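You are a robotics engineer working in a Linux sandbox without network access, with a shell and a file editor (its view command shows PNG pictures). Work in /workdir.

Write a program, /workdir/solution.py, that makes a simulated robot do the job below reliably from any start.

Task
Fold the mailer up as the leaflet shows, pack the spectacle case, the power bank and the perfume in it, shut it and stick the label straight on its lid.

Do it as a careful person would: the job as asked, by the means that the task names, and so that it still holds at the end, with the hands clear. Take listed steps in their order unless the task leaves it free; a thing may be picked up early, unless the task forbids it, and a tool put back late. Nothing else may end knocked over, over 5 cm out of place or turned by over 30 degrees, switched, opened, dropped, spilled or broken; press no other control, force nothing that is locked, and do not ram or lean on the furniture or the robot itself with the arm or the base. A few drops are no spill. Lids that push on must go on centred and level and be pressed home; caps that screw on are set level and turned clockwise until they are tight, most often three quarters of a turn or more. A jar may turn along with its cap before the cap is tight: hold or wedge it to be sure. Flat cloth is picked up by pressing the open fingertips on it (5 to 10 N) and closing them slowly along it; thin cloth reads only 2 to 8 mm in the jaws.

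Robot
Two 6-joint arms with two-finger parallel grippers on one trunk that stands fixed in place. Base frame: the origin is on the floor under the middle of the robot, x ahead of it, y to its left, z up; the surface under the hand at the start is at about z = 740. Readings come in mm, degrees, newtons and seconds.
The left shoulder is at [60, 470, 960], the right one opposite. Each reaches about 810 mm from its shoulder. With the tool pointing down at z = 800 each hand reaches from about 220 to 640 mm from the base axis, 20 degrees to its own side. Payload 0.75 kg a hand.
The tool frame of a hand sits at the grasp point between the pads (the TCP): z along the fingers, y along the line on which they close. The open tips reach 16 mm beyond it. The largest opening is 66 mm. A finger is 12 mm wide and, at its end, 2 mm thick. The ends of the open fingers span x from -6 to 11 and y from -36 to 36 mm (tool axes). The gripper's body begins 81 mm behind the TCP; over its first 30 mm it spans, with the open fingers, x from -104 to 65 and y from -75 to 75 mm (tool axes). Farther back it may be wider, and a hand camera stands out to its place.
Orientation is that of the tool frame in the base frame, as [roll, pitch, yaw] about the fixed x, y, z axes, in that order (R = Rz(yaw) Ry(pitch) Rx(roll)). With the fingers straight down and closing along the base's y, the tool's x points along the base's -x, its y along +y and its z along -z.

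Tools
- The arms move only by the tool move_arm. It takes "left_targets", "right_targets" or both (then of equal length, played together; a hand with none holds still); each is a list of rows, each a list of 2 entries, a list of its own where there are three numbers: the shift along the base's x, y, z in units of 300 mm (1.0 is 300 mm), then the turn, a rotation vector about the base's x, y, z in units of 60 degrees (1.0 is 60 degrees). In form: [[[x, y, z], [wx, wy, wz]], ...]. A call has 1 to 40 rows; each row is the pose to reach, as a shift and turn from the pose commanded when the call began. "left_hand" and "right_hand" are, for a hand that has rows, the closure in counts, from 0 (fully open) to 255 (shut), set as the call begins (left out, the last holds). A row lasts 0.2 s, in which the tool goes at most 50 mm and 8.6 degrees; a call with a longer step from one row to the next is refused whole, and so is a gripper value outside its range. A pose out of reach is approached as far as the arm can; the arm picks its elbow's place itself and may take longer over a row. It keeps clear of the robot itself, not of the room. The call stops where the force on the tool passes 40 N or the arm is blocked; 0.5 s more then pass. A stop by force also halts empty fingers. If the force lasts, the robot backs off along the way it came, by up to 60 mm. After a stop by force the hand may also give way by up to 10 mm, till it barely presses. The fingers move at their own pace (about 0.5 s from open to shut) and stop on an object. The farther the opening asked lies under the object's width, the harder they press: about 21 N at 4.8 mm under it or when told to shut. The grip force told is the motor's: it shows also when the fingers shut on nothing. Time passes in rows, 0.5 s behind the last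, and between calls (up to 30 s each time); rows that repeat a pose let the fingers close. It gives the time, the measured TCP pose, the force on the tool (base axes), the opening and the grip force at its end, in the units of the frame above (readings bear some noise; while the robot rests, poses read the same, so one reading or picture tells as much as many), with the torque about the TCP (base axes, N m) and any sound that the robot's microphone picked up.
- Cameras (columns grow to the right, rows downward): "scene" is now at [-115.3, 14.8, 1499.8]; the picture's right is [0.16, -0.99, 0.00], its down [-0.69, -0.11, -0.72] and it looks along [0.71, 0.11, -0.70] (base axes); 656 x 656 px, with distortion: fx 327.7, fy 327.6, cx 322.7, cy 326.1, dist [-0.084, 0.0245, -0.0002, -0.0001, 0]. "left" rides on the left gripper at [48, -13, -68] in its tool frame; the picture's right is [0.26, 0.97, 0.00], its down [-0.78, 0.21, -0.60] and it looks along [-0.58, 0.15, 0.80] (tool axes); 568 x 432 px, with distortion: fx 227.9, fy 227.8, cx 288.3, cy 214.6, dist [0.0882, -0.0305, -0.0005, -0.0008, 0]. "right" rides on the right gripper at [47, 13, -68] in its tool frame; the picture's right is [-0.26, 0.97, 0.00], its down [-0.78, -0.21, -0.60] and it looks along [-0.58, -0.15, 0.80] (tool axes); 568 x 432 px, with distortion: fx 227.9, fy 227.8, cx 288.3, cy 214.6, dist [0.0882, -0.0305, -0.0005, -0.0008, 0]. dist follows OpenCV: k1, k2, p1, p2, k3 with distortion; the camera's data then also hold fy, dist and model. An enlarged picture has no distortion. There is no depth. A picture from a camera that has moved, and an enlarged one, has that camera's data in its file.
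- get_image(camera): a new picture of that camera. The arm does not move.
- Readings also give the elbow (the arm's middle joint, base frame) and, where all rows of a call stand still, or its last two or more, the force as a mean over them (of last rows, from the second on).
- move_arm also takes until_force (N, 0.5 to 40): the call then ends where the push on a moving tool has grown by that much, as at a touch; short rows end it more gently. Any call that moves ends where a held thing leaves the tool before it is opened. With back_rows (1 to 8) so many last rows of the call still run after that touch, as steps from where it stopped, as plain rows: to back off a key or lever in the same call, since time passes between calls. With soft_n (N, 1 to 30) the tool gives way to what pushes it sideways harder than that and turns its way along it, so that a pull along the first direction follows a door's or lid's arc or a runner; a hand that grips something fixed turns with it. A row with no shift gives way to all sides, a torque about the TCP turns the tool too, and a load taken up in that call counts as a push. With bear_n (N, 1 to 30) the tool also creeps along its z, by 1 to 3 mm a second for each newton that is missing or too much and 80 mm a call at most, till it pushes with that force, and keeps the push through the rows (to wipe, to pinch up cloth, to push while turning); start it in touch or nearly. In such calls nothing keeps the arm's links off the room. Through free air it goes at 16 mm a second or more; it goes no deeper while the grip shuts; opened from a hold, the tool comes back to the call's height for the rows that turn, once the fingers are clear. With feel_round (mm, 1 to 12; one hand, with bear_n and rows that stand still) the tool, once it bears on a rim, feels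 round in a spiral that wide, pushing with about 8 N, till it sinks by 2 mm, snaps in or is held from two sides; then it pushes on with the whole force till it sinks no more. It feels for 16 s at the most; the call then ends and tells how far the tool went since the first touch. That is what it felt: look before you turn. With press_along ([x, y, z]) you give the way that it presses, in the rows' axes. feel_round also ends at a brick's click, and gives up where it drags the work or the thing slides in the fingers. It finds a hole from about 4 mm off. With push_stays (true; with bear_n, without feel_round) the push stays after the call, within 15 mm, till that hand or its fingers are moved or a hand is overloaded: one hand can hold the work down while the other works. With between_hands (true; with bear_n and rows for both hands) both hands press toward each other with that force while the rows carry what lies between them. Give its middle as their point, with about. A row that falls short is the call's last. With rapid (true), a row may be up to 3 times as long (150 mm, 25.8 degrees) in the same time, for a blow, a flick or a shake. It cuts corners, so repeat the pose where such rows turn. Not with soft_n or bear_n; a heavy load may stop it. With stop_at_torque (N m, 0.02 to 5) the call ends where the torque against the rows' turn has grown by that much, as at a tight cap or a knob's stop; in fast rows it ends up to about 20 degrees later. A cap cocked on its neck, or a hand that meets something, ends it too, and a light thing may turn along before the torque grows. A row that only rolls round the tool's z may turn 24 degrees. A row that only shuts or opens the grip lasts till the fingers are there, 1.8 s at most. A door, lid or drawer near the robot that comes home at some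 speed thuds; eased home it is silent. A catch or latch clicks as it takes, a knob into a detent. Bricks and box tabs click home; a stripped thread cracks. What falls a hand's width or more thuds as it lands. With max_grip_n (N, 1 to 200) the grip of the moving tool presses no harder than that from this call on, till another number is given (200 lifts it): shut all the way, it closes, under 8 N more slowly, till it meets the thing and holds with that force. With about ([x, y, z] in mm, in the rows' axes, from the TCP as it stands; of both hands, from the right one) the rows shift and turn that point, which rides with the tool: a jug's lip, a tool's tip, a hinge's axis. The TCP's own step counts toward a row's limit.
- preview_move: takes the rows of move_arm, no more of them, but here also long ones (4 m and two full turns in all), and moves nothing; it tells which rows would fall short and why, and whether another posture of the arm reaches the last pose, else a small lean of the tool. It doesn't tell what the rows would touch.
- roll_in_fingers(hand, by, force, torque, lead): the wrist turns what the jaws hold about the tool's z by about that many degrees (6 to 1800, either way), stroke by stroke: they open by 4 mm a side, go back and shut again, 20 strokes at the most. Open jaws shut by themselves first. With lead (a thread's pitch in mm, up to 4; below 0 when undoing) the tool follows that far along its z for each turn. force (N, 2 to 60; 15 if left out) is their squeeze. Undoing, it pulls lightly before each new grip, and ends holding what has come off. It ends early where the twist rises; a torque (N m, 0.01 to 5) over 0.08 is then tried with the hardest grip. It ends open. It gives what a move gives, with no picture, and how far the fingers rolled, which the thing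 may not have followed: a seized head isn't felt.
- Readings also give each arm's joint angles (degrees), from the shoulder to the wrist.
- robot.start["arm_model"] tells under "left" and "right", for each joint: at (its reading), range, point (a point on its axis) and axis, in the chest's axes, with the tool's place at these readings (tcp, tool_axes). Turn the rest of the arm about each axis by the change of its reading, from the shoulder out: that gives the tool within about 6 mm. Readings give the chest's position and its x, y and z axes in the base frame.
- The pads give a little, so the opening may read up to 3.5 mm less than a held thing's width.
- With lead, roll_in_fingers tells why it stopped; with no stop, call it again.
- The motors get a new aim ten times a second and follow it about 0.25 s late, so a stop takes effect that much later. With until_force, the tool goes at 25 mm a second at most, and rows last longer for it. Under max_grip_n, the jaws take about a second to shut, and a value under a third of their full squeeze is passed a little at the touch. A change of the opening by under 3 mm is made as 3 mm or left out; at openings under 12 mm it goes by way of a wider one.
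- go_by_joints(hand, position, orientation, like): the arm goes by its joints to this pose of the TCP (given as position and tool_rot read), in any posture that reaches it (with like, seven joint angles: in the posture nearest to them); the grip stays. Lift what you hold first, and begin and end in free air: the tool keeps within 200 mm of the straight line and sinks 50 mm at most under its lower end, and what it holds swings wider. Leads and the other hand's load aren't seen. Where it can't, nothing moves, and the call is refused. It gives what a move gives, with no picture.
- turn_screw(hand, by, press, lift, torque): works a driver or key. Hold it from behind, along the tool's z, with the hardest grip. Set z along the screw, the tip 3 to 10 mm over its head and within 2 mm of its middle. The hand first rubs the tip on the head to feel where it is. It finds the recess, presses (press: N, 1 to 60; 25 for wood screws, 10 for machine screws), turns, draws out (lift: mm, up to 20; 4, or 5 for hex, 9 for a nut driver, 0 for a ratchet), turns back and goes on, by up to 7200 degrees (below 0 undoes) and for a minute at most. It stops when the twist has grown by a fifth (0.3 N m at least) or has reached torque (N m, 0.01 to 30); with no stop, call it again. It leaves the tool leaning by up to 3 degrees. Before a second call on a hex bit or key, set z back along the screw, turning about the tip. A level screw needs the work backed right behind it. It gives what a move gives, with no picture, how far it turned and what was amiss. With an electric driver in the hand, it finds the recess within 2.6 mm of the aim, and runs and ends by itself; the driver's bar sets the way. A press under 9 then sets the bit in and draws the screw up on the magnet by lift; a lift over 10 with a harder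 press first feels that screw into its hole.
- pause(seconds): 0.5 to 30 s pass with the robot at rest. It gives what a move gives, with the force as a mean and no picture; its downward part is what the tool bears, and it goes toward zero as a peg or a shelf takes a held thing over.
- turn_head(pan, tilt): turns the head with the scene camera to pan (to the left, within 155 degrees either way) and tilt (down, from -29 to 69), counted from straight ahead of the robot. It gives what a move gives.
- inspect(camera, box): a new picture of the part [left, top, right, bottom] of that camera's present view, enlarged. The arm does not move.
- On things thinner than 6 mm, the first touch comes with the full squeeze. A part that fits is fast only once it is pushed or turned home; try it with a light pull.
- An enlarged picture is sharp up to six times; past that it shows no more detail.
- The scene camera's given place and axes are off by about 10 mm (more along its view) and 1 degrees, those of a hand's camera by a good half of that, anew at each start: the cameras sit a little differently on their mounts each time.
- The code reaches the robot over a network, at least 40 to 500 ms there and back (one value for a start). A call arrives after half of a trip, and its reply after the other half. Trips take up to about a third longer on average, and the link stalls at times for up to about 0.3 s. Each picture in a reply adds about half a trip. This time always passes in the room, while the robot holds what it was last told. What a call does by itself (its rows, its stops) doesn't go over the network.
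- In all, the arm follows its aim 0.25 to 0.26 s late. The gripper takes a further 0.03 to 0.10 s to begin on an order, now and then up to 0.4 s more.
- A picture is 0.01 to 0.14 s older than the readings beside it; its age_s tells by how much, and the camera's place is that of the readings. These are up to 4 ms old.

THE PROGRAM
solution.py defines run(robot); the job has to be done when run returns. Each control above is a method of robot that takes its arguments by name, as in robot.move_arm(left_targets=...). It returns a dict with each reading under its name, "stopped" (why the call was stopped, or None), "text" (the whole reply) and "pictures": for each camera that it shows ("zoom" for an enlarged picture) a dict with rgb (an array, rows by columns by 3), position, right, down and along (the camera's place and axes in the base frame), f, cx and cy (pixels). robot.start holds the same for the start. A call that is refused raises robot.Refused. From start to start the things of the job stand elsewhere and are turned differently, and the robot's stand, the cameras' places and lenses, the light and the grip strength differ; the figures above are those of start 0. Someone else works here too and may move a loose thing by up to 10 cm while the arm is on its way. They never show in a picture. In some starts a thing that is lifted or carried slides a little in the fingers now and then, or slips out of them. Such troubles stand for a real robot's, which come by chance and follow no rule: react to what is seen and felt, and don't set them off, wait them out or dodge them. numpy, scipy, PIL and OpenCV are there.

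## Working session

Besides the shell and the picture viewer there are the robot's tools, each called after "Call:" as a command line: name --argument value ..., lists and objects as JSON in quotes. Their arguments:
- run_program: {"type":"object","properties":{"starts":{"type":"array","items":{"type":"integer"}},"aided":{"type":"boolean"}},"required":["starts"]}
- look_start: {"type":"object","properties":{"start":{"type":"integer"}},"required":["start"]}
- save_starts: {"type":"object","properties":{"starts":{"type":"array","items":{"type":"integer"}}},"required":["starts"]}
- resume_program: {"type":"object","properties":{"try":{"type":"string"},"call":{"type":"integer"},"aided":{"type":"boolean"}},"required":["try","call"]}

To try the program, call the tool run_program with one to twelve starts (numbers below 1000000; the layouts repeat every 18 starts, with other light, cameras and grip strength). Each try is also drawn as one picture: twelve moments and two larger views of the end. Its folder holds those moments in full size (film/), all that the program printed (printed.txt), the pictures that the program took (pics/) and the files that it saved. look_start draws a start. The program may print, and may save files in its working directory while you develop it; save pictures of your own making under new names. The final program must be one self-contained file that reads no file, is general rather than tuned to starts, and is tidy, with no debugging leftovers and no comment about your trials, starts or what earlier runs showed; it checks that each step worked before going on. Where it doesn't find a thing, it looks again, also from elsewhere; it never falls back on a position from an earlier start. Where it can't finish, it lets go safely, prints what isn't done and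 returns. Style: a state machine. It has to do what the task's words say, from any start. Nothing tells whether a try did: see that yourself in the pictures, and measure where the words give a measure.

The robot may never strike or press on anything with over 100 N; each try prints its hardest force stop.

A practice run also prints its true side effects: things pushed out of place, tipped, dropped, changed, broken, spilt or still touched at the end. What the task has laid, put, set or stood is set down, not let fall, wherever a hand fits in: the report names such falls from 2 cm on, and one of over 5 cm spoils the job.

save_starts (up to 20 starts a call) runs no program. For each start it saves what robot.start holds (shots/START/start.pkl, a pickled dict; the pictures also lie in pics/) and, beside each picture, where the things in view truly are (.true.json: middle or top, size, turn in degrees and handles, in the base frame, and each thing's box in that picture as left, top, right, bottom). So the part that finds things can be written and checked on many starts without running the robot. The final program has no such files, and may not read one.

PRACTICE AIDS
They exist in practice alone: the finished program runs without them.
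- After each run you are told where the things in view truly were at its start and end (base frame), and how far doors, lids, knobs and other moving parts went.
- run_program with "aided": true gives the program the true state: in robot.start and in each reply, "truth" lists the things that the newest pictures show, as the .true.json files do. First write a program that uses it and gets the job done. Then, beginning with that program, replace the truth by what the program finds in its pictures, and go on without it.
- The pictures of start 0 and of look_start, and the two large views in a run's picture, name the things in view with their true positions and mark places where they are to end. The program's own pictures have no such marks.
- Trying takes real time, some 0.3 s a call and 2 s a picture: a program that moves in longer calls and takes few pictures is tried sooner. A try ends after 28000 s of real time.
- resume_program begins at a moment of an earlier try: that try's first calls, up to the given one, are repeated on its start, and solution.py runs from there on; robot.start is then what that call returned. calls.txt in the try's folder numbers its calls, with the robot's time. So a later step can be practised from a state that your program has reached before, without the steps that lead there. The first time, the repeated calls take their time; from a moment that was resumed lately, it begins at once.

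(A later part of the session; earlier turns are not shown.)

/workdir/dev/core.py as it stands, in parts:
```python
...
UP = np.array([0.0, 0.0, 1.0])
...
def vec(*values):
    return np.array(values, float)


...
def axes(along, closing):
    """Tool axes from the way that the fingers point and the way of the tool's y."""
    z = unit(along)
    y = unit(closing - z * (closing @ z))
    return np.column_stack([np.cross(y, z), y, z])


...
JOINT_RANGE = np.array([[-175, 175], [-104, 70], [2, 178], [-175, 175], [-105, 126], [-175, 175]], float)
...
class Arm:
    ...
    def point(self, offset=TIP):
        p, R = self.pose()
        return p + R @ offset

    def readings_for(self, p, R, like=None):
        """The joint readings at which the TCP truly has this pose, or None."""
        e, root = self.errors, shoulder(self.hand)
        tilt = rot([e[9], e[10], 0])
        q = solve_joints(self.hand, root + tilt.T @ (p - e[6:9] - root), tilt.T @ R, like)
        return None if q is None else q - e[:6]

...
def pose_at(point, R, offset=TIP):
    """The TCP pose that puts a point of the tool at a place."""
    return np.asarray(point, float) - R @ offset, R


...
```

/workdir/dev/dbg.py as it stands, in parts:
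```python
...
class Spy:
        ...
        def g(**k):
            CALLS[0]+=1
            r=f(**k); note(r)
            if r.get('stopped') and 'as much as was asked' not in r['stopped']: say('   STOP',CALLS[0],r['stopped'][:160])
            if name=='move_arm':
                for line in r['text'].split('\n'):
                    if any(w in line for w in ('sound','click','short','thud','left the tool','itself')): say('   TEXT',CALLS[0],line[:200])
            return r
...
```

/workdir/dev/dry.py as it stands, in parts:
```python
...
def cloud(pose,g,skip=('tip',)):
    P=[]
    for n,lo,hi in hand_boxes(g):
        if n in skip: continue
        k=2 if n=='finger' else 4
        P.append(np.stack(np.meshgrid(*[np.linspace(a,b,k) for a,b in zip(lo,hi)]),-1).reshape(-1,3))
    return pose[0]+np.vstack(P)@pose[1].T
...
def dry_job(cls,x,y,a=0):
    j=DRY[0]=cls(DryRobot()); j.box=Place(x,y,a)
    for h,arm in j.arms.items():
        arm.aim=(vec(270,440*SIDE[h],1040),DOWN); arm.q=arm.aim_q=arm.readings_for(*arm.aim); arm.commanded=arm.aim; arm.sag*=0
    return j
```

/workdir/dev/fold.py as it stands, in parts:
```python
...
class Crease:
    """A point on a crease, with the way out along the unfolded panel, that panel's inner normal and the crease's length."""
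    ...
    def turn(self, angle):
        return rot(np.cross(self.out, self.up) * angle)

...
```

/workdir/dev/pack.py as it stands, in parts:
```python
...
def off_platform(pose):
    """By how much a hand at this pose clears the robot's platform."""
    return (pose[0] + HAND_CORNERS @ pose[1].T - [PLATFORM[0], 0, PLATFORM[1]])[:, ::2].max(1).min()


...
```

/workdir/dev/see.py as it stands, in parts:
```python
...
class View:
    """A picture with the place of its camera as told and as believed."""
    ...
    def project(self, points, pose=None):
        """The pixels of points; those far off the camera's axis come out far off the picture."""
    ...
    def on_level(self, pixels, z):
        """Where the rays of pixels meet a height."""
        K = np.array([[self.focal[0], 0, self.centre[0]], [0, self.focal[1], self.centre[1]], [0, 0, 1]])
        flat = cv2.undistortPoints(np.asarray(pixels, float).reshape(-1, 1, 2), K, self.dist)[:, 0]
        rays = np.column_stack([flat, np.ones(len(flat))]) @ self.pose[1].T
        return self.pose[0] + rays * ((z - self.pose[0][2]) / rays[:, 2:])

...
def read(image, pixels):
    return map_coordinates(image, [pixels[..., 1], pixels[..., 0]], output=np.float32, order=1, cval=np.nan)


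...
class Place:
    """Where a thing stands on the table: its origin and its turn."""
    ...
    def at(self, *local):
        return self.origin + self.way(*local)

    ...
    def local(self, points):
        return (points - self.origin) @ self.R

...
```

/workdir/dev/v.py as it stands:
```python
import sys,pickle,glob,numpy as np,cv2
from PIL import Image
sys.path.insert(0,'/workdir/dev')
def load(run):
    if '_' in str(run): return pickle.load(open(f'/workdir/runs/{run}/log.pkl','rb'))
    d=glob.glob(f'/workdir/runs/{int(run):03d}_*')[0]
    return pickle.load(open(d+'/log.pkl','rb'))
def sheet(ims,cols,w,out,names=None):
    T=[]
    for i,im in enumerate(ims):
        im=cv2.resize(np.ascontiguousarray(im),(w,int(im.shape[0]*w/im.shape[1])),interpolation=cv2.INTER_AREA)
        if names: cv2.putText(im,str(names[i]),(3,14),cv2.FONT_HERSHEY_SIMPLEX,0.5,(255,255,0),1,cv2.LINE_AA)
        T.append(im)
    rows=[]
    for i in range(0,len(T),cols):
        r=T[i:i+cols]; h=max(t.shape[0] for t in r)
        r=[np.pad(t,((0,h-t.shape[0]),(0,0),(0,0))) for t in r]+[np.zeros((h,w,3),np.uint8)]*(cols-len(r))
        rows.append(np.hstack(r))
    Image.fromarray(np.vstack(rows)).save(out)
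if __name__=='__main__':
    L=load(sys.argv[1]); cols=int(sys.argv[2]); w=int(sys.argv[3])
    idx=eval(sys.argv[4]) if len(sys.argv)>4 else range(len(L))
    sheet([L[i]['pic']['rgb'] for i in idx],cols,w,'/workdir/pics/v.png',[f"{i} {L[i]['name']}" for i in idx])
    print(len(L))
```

View /workdir/pics/v.png

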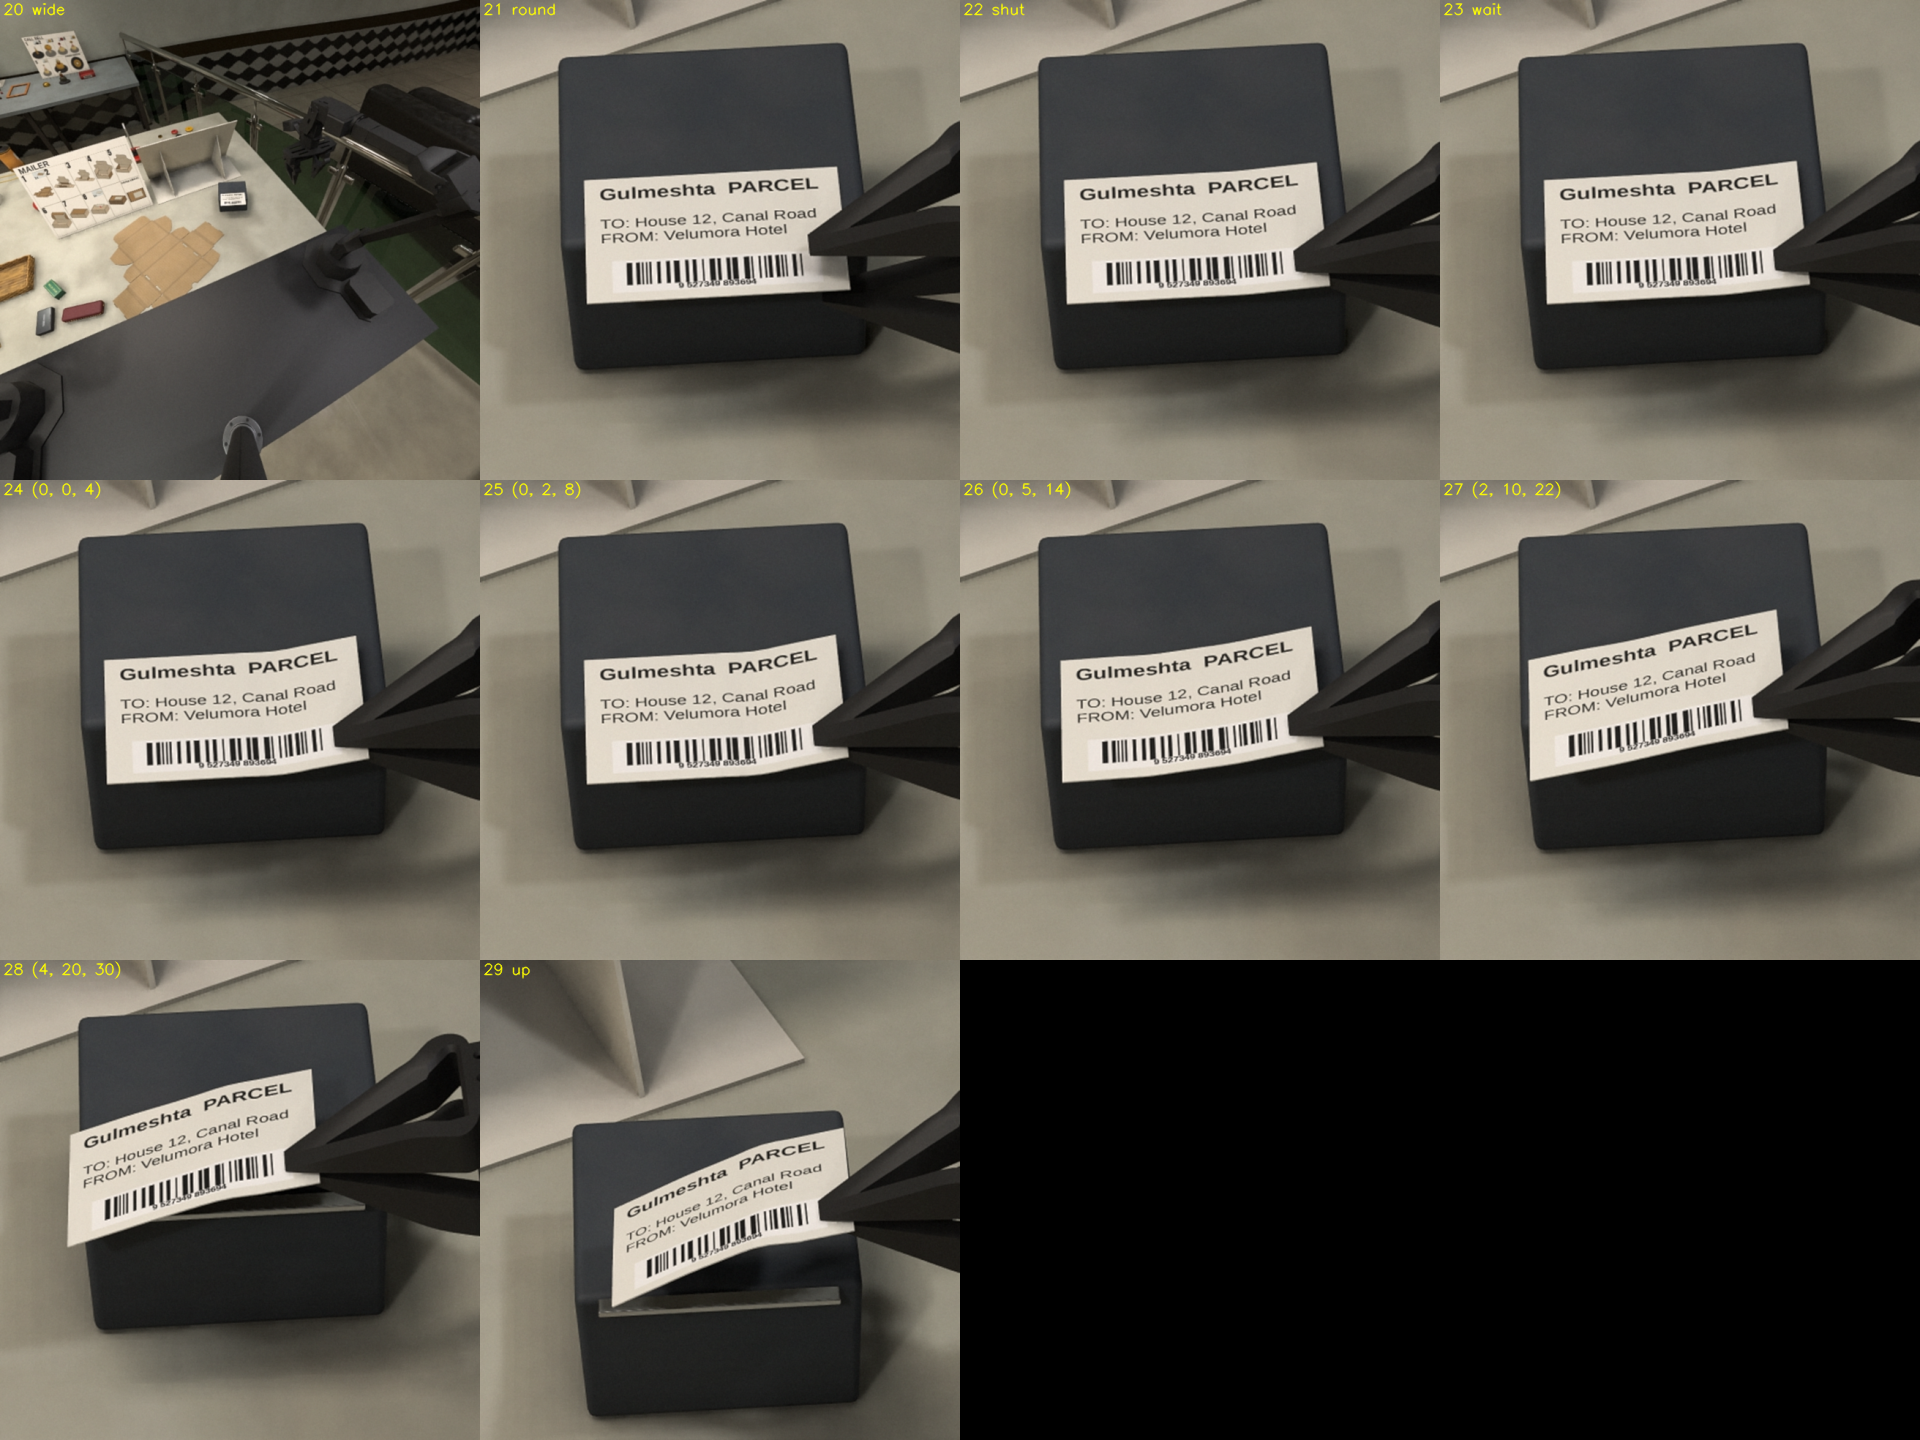

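```bash
cd /workdir/dev; cat > t27.py <<'E'
import sys
exec(''.join(open(f).read() for f in ['core.py','see.py','model.py','hand.py','job0.py','fold.py']+open('more.txt').read().split()+['dry.py']))
LAB=[(390,-274,-107),(459,-283,-114),(381,-315,-85),(383,-374,-81),(434,-290,-127),(349,-355,-51),(566,-286,-59),(240,-293,-127),(397,-391,-86),(423,-341,-122),(314,-356,-76),(390,-415,-93),(338,-317,-95),(500,-374,-80),(266,-387,-79),(422,-345,-92),(488,-305,-113),(471,-312,-54)]
j=dry_job(Shutter,380,15,0); arm=j.arms['right']
def room(p,R):
    q=arm.readings_for(p,R)
    if q is None: return -99
    room.q=q
    return min((q-JOINT_RANGE[:,0]).min(),(JOINT_RANGE[:,1]-q).min(),q[4]-8,q[2]-18,168-q[2])
def boxdist(P,place,lo,hi):
    L=place.local(P); d=np.maximum(np.array(lo)-L,L-np.array(hi)); return (np.linalg.norm(np.maximum(d,0),axis=1)+np.minimum(d.max(1),0)).min()
def grasp(place,e,b,phi,side):
    c=Crease((-22,e*16.7,0),(0,e,0),0); T=c.turn(b)
    return pose_at(place.at(c.point(b,21.5)),place.R@T@axes(vec(np.cos(np.radians(phi)),-e*np.sin(np.radians(phi)),0),UP*side))
for k,(x,y,a) in enumerate(LAB):
    lab=Place(x,y,a+90,815); out=[]
    for e in (-1,1):
      for phi in (90,70,50,30,110):
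        for b in (12,20,30,40,50,60):
          got=[]
          for side in (1,-1):
            p,R=grasp(lab,e,b,phi,side); r=min(room(p-R[:,2]*25-UP*15*(b>25),R),room(p+UP*80,R),room(p,R))
            if r<8: continue
            low=(p-UP*10*np.sin(np.radians(b))-R[:,2]*15,R)
            P=cloud(low,26); pl=min(off_platform(low),off_platform((p,R))); fd=boxdist(P,lab,(-7,-60,-75),(109,60,0)); bx=boxdist(P,j.box,(-61,-100,0),(61,100,66))
            if pl<6 or fd<0 or bx<8 or P[:,2].min()<748: continue
            put=Place(*j.box.at(0,-20,0)[:2],0 if e<0 else 180,740+68+8)
            ok=[pb for pb in (15,25,35,45) if room(*grasp(put,e,pb,phi,side))>8 and off_platform(grasp(put,e,pb,phi,side))>6]
            if ok: got.append(f"{'AB'[side<0]}{r:.0f}y{-P[:,1].min():.0f}")
          if got: out.append(f"{'RL'[e>0]}{phi}/{b}:"+','.join(got)); 
          if got and any(int(g.split('y')[1])<600 for g in got): break
    print(k,(x,y,a+90),' '.join(out))
E
python3 t27.py | cut -c1-420
```

```text
0 (390, -274, -17) R90/12:A23y552,B23y552 R70/20:A9y521 R50/60:A12y401,B12y401 R30/50:A12y395 R110/12:A30y554,B30y554 L90/40:A8y232,B8y232 L70/40:A21y227,B21y227 L50/40:A27y231 L110/60:A15y286,B15y286
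1 (459, -283, -24) R90/12:A32y551,B32y551 R70/12:A19y514,B19y514 R50/40:A8y444,B8y423 R30/40:A21y403 R110/12:A28y559,B28y559 L90/60:A19y279,B19y279 L70/40:A11y236,B11y236 L50/40:A19y235
2 (381, -315, 5) R90/12:A29y605,B29y605 R90/20:A36y600,B36y600 R90/30:A42y587,B42y587 R70/12:A28y605,B28y605 R70/20:A27y599,B27y599 R50/12:A13y581 R110/12:A23y596,B23y596 L90/12:A9y257,B9y257 L70/12:A20y263,B20y263 L50/50:A39y319 L110/40:A13y279,B13y279
3 (383, -374, 9) R90/12:A26y666,B26y666 R90/20:A33y661,B33y661 R90/30:A38y647,B38y647 R90/40:A45y626,B41y626 R90/50:A45y598,B34y598 R70/12:A30y666,B30y666 R70/20:A36y661,B36y661 R70/30:A35y648,B35y648 R70/40:A31y627,B31y627 R70/50:A29y599,B29y599 R50/12:A22y648,B22y648 R50/20:A21y644,B21y644 R50/30:A20y633,B20y633 R50/40:A17y616,B17y616 R50/50:A13y592,B13y592 R110/12:A16y651,B16y651 R110/20:A20y646,B20y646 R110/30:A2
4 (434, -290, -37) R90/12:A17y528,B17y528 R50/30:A12y433,B12y390 R30/40:A20y378 R110/12:A31y556,B31y556 L90/60:A18y290,B18y290 L70/50:A16y251,B16y251 L50/40:A14y238 L110/60:A8y316,B8y325
5 (349, -355, 39) R90/12:A14y615,B14y615 R90/20:A19y611,B19y611 R90/30:A25y601,B25y601 R90/40:A32y584,B32y584 R70/12:A25y646,B25y646 R70/20:A29y642,B29y642 R70/30:A36y633,B36y633 R70/40:A43y619,B43y619 R70/50:A42y600,B42y600 R70/60:A37y576,B37y576 R50/12:A28y647,B28y647 R50/20:A33y645,B33y645 R50/30:A37y639,B37y639 R50/40:A33y629,B33y629 R50/50:A29y615,B29y615 R50/60:A24y597,B24y597 R30/20:A25y644 R30/30:A23y638 R30/
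6 (566, -286, 31) R90/50:A10y504,B10y504 R70/20:A8y578,B8y578 R50/12:A15y581,B15y581 R30/20:A24y566 L90/20:A13y255,B13y255 L70/12:A19y279,B19y264 L50/12:A24y330 L110/60:B8y285
7 (240, -293, -37) L90/30:A8y248,B8y248 L70/30:B10y240 L110/30:A9y273,B9y293
8 (397, -391, 4) R90/12:A26y681,B26y681 R90/20:A33y676,B33y676 R90/30:A38y662,B38y662 R90/40:A46y641,B40y641 R90/50:A45y612,B32y612 R90/60:A44y578,B23y578 R70/12:A31y680,B31y680 R70/20:A36y675,B36y675 R70/30:A35y661,B35y661 R70/40:A32y640,B32y640 R70/50:A29y612,B29y612 R70/60:A27y578,B27y578 R50/12:A22y655,B22y655 R50/20:A21y651,B21y651 R50/30:A19y640,B19y640 R50/40:A16y622,B16y622 R50/50:A13y598,B13y598 R110/12:A17y
9 (423, -341, -32) R90/12:A20y592,B20y592 R70/40:A8y517,B8y511 R50/50:B8y443 R30/40:A13y442 R110/12:A31y613,B31y613 R110/20:A36y609,B36y609 R110/30:A38y599,B33y599 L90/50:A16y318,B16y318 L70/30:A9y287,B9y287 L50/20:A13y278 L110/60:A15y364,B15y366
10 (314, -356, 14) R90/12:A30y648,B30y648 R90/20:A34y643,B34y643 R90/30:A38y630,B38y630 R90/40:A35y609,B35y609 R90/50:A32y582,B32y582 R70/12:A27y649 R70/20:A26y644 R70/30:A24y631 R70/40:A21y610,B21y610 R70/50:A18y584,B18y584 R50/30:A10y624 R110/12:A20y626,B20y626 R110/20:A24y621,B24y621 R110/30:A29y607,B29y607 R110/40:A33y587,B33y587 L90/20:B24y310 L70/50:A31y354,B31y354 L110/12:A10y302,B10y302
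11 (390, -415, -3) R90/12:A28y702,B28y702 R90/20:A34y697,B34y697 R90/30:A40y683,B40y683 R90/40:A43y662,B40y662 R90/50:A41y633,B32y633 R90/60:A40y599,B22y599 R70/12:A31y695,B31y695 R70/20:A31y690,B31y690 R70/30:A30y677,B30y677 R70/40:A27y656,B27y656 R70/50:A25y628,B25y628 R70/60:A23y594,B23y594 R50/30:A15y645 R50/40:A12y627 R50/50:A9y603,B9y603 R110/12:A19y700,B19y700 R110/20:A24y695,B24y695 R110/30:A28y682,B28y682 R1
12 (338, -317, -5) R90/12:A26y604,B26y604 R90/20:A26y598,B26y598 R70/20:A10y589 R110/12:A30y603,B30y603 R110/20:A36y598,B36y598 L90/20:A9y260,B9y260 L70/12:B14y258 L110/40:A12y281,B12y281
13 (500, -374, 10) R90/12:A14y666,B14y666 R90/20:A19y661,B19y661 R90/30:A24y648,B24y648 R90/40:A31y627,B31y627 R90/50:A36y599,B26y599 R70/12:A23y666,B23y666 R70/20:A28y661,B28y661 R70/30:A33y648,B33y648 R70/40:A40y627,B40y627 R70/50:A45y600,B38y600 R70/60:A37y566,B31y566 R50/12:A27y650,B27y650 R50/20:A32y646,B32y646 R50/30:A37y635,B37y635 R50/40:A40y618,B40y618 R50/50:A37y594,B37y594 R30/20:A30y605 R30/30:A29y598 R11
14 (266, -387, 11) R90/12:A30y679 R90/20:A32y674 R90/30:A29y661,B29y661 R90/40:A26y640,B26y640 R90/50:A23y612,B23y612 R90/60:A20y578,B20y578 R70/40:B13y641 R70/50:A10y613,B10y613 R110/12:A23y661,B23y661 R110/20:A26y656,B26y656 R110/30:A30y643,B30y643 R110/40:A34y622,B34y622 R110/50:A35y595,B35y595 L90/50:A34y363,B34y363 L70/60:A19y403,B19y403 L110/20:A18y337
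15 (422, -345, -2) R90/12:A28y632,B28y632 R90/20:A34y626,B34y626 R90/30:A40y613,B40y613 R90/40:A45y591,B33y591 R70/12:A32y627,B32y627 R70/20:A31y622,B31y622 R70/30:A30y608,B30y608 R70/40:A28y587,B28y587 R50/12:A17y593,B17y593 R110/12:A21y630,B21y630 R110/20:A27y625,B27y625 R110/30:A31y612,B31y612 R110/40:A36y590,B26y590 L90/20:A12y288,B12y288 L70/12:A17y288,B17y288 L50/12:A23y296 L110/40:A9y309,B9y309
16 (488, -305, -23) R90/12:A31y575,B31y575 R70/12:A25y539,B25y539 R50/12:A9y500,B9y480 R30/20:A19y452 R110/12:A25y582,B25y582 L90/60:A18y301,B18y301 L70/40:A10y258,B10y258 L50/30:A12y252
17 (471, -312, 36) R90/20:A9y575,B9y575 R70/12:A14y605,B14y605 R70/20:A20y602,B20y602 R70/30:A25y592,B25y592 R50/12:A22y606,B22y606 R50/20:A26y603,B26y603 R50/30:A31y594,B31y594 R30/20:A29y598 R110/50:A10y472,B10y489 L90/12:A22y283,B22y283 L70/12:A28y321,B28y303 L50/30:A29y382 L110/12:A12y274,B12y274
```

```bash
cd /workdir/dev; python3 - <<'E'
from v import *
ims=[load(r)[i]['pic']['rgb'] for r,i in (('067_start16',20),('067_start9',-11))]
print([l['name'] for l in load('067_start9')][-12:])
import glob
f=sorted(glob.glob('/workdir/runs/067_start16/film/*'))
print(f)
ims.append(np.array(Image.open(f[-1]).convert('RGB')))
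sheet(ims,3,656,'/workdir/pics/v.png')
E
```

```text
['', 'truth', 'wide', 'round', 'shut', 'wait', '(2, 0, 5)', '(6, 0, 9)', '(12, 0, 13)', '(20, 0, 16)', '(30, 0, 20)', 'up']
['/workdir/runs/067_start16/film/00_0s.png', '/workdir/runs/067_start16/film/01_7s.png', '/workdir/runs/067_start16/film/02_25s.png', '/workdir/runs/067_start16/film/03_34s.png', '/workdir/runs/067_start16/film/04_50s.png', '/workdir/runs/067_start16/film/05_63s.png', '/workdir/runs/067_start16/film/06_74s.png', '/workdir/runs/067_start16/film/07_90s.png', '/workdir/runs/067_start16/film/08_102s.png', '/workdir/runs/067_start16/film/09_107s.png', '/workdir/runs/067_start16/film/10_120s.png', '/workdir/runs/067_start16/film/11_135s.png']
```

View /workdir/pics/v.png

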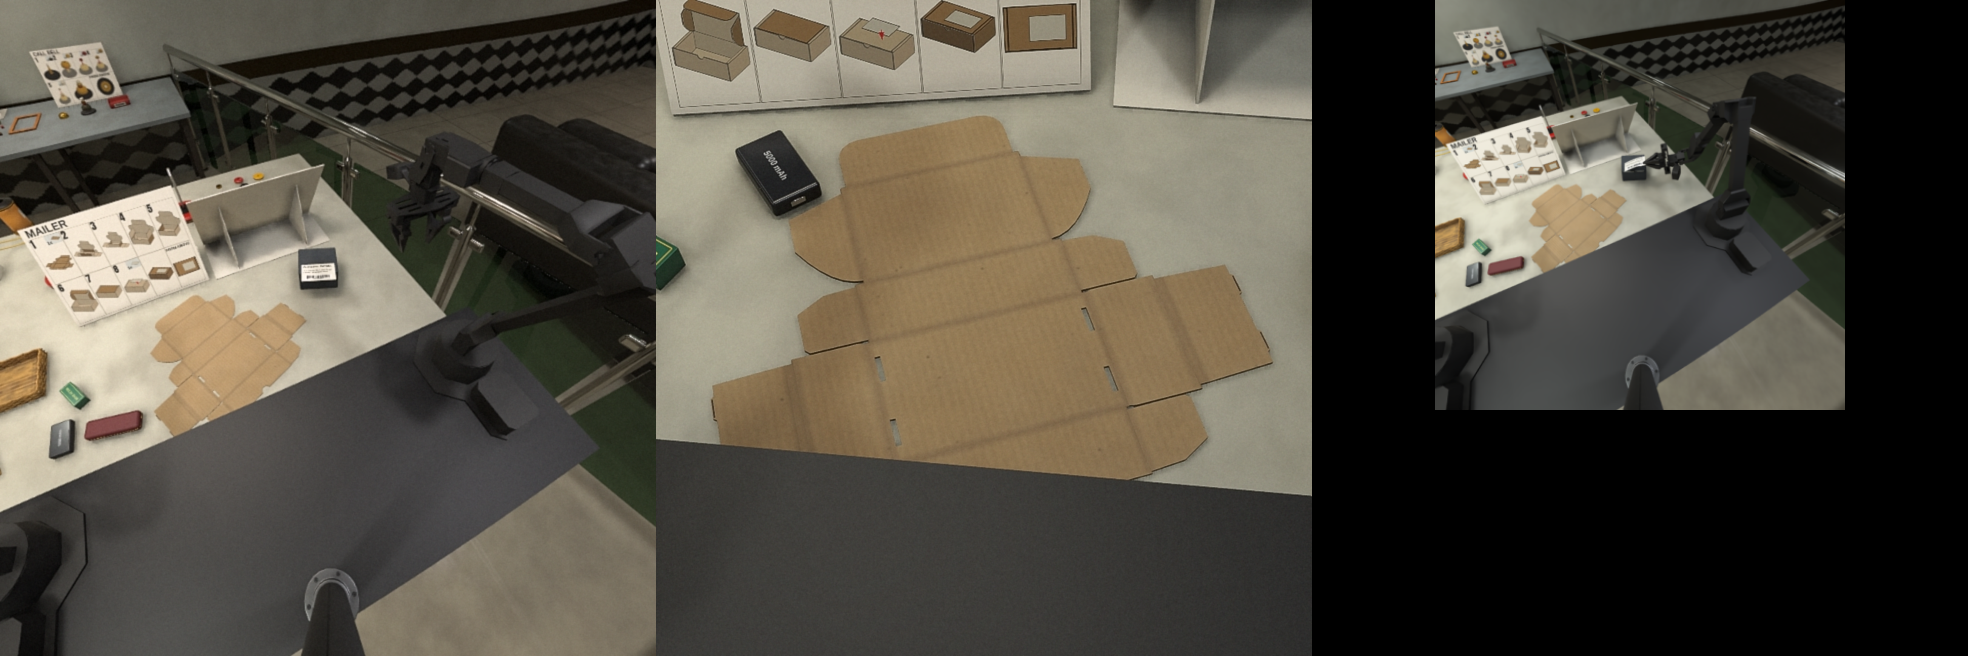

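```bash
cd /workdir/dev; cat > t28.py <<'E'
exec(''.join(open(f).read() for f in ['core.py','see.py']))
import pickle,glob
from v import load,sheet
np.set_printoptions(precision=0,suppress=True,linewidth=200)
v=View(load('067_start16')[20]['pic'])
print('table edge',v.on_level([(350,208),(444,316)],740))
for z in (900,1000,1100): print('rail',z,v.on_level([(172,50),(390,155),(650,290)],z))
ims=[];names=[]
for k in range(18):
    s=pickle.load(open(f'/workdir/shots/{k}/start.pkl','rb')); w=View(s['pictures']['scene']); im=w.rgb.copy()
    for y,z,c in ((-600,740,(255,0,0)),(-750,740,(255,255,0)),(-700,1000,(0,255,255))):
        P=w.project(np.array([[x,y,z] for x in range(150,900,50)])).astype(np.int32); cv2.polylines(im,[P],False,c,1)
    ims.append(im[60:400,400:656]); names.append(k)
sheet(ims,9,210,'/workdir/pics/v.png',names)
E
python3 t28.py
```

```text
table edge [[ 804. -579.  740.]
 [ 221. -574.  740.]]
rail 900 [[2894. -271.  900.]
 [ 824. -751.  900.]
 [ -24. -976.  900.]]
rail 1000 [[2373. -232. 1000.]
 [ 660. -630. 1000.]
 [ -42. -816. 1000.]]
rail 1100 [[1852. -193. 1100.]
 [ 496. -508. 1100.]
 [ -60. -655. 1100.]]
```

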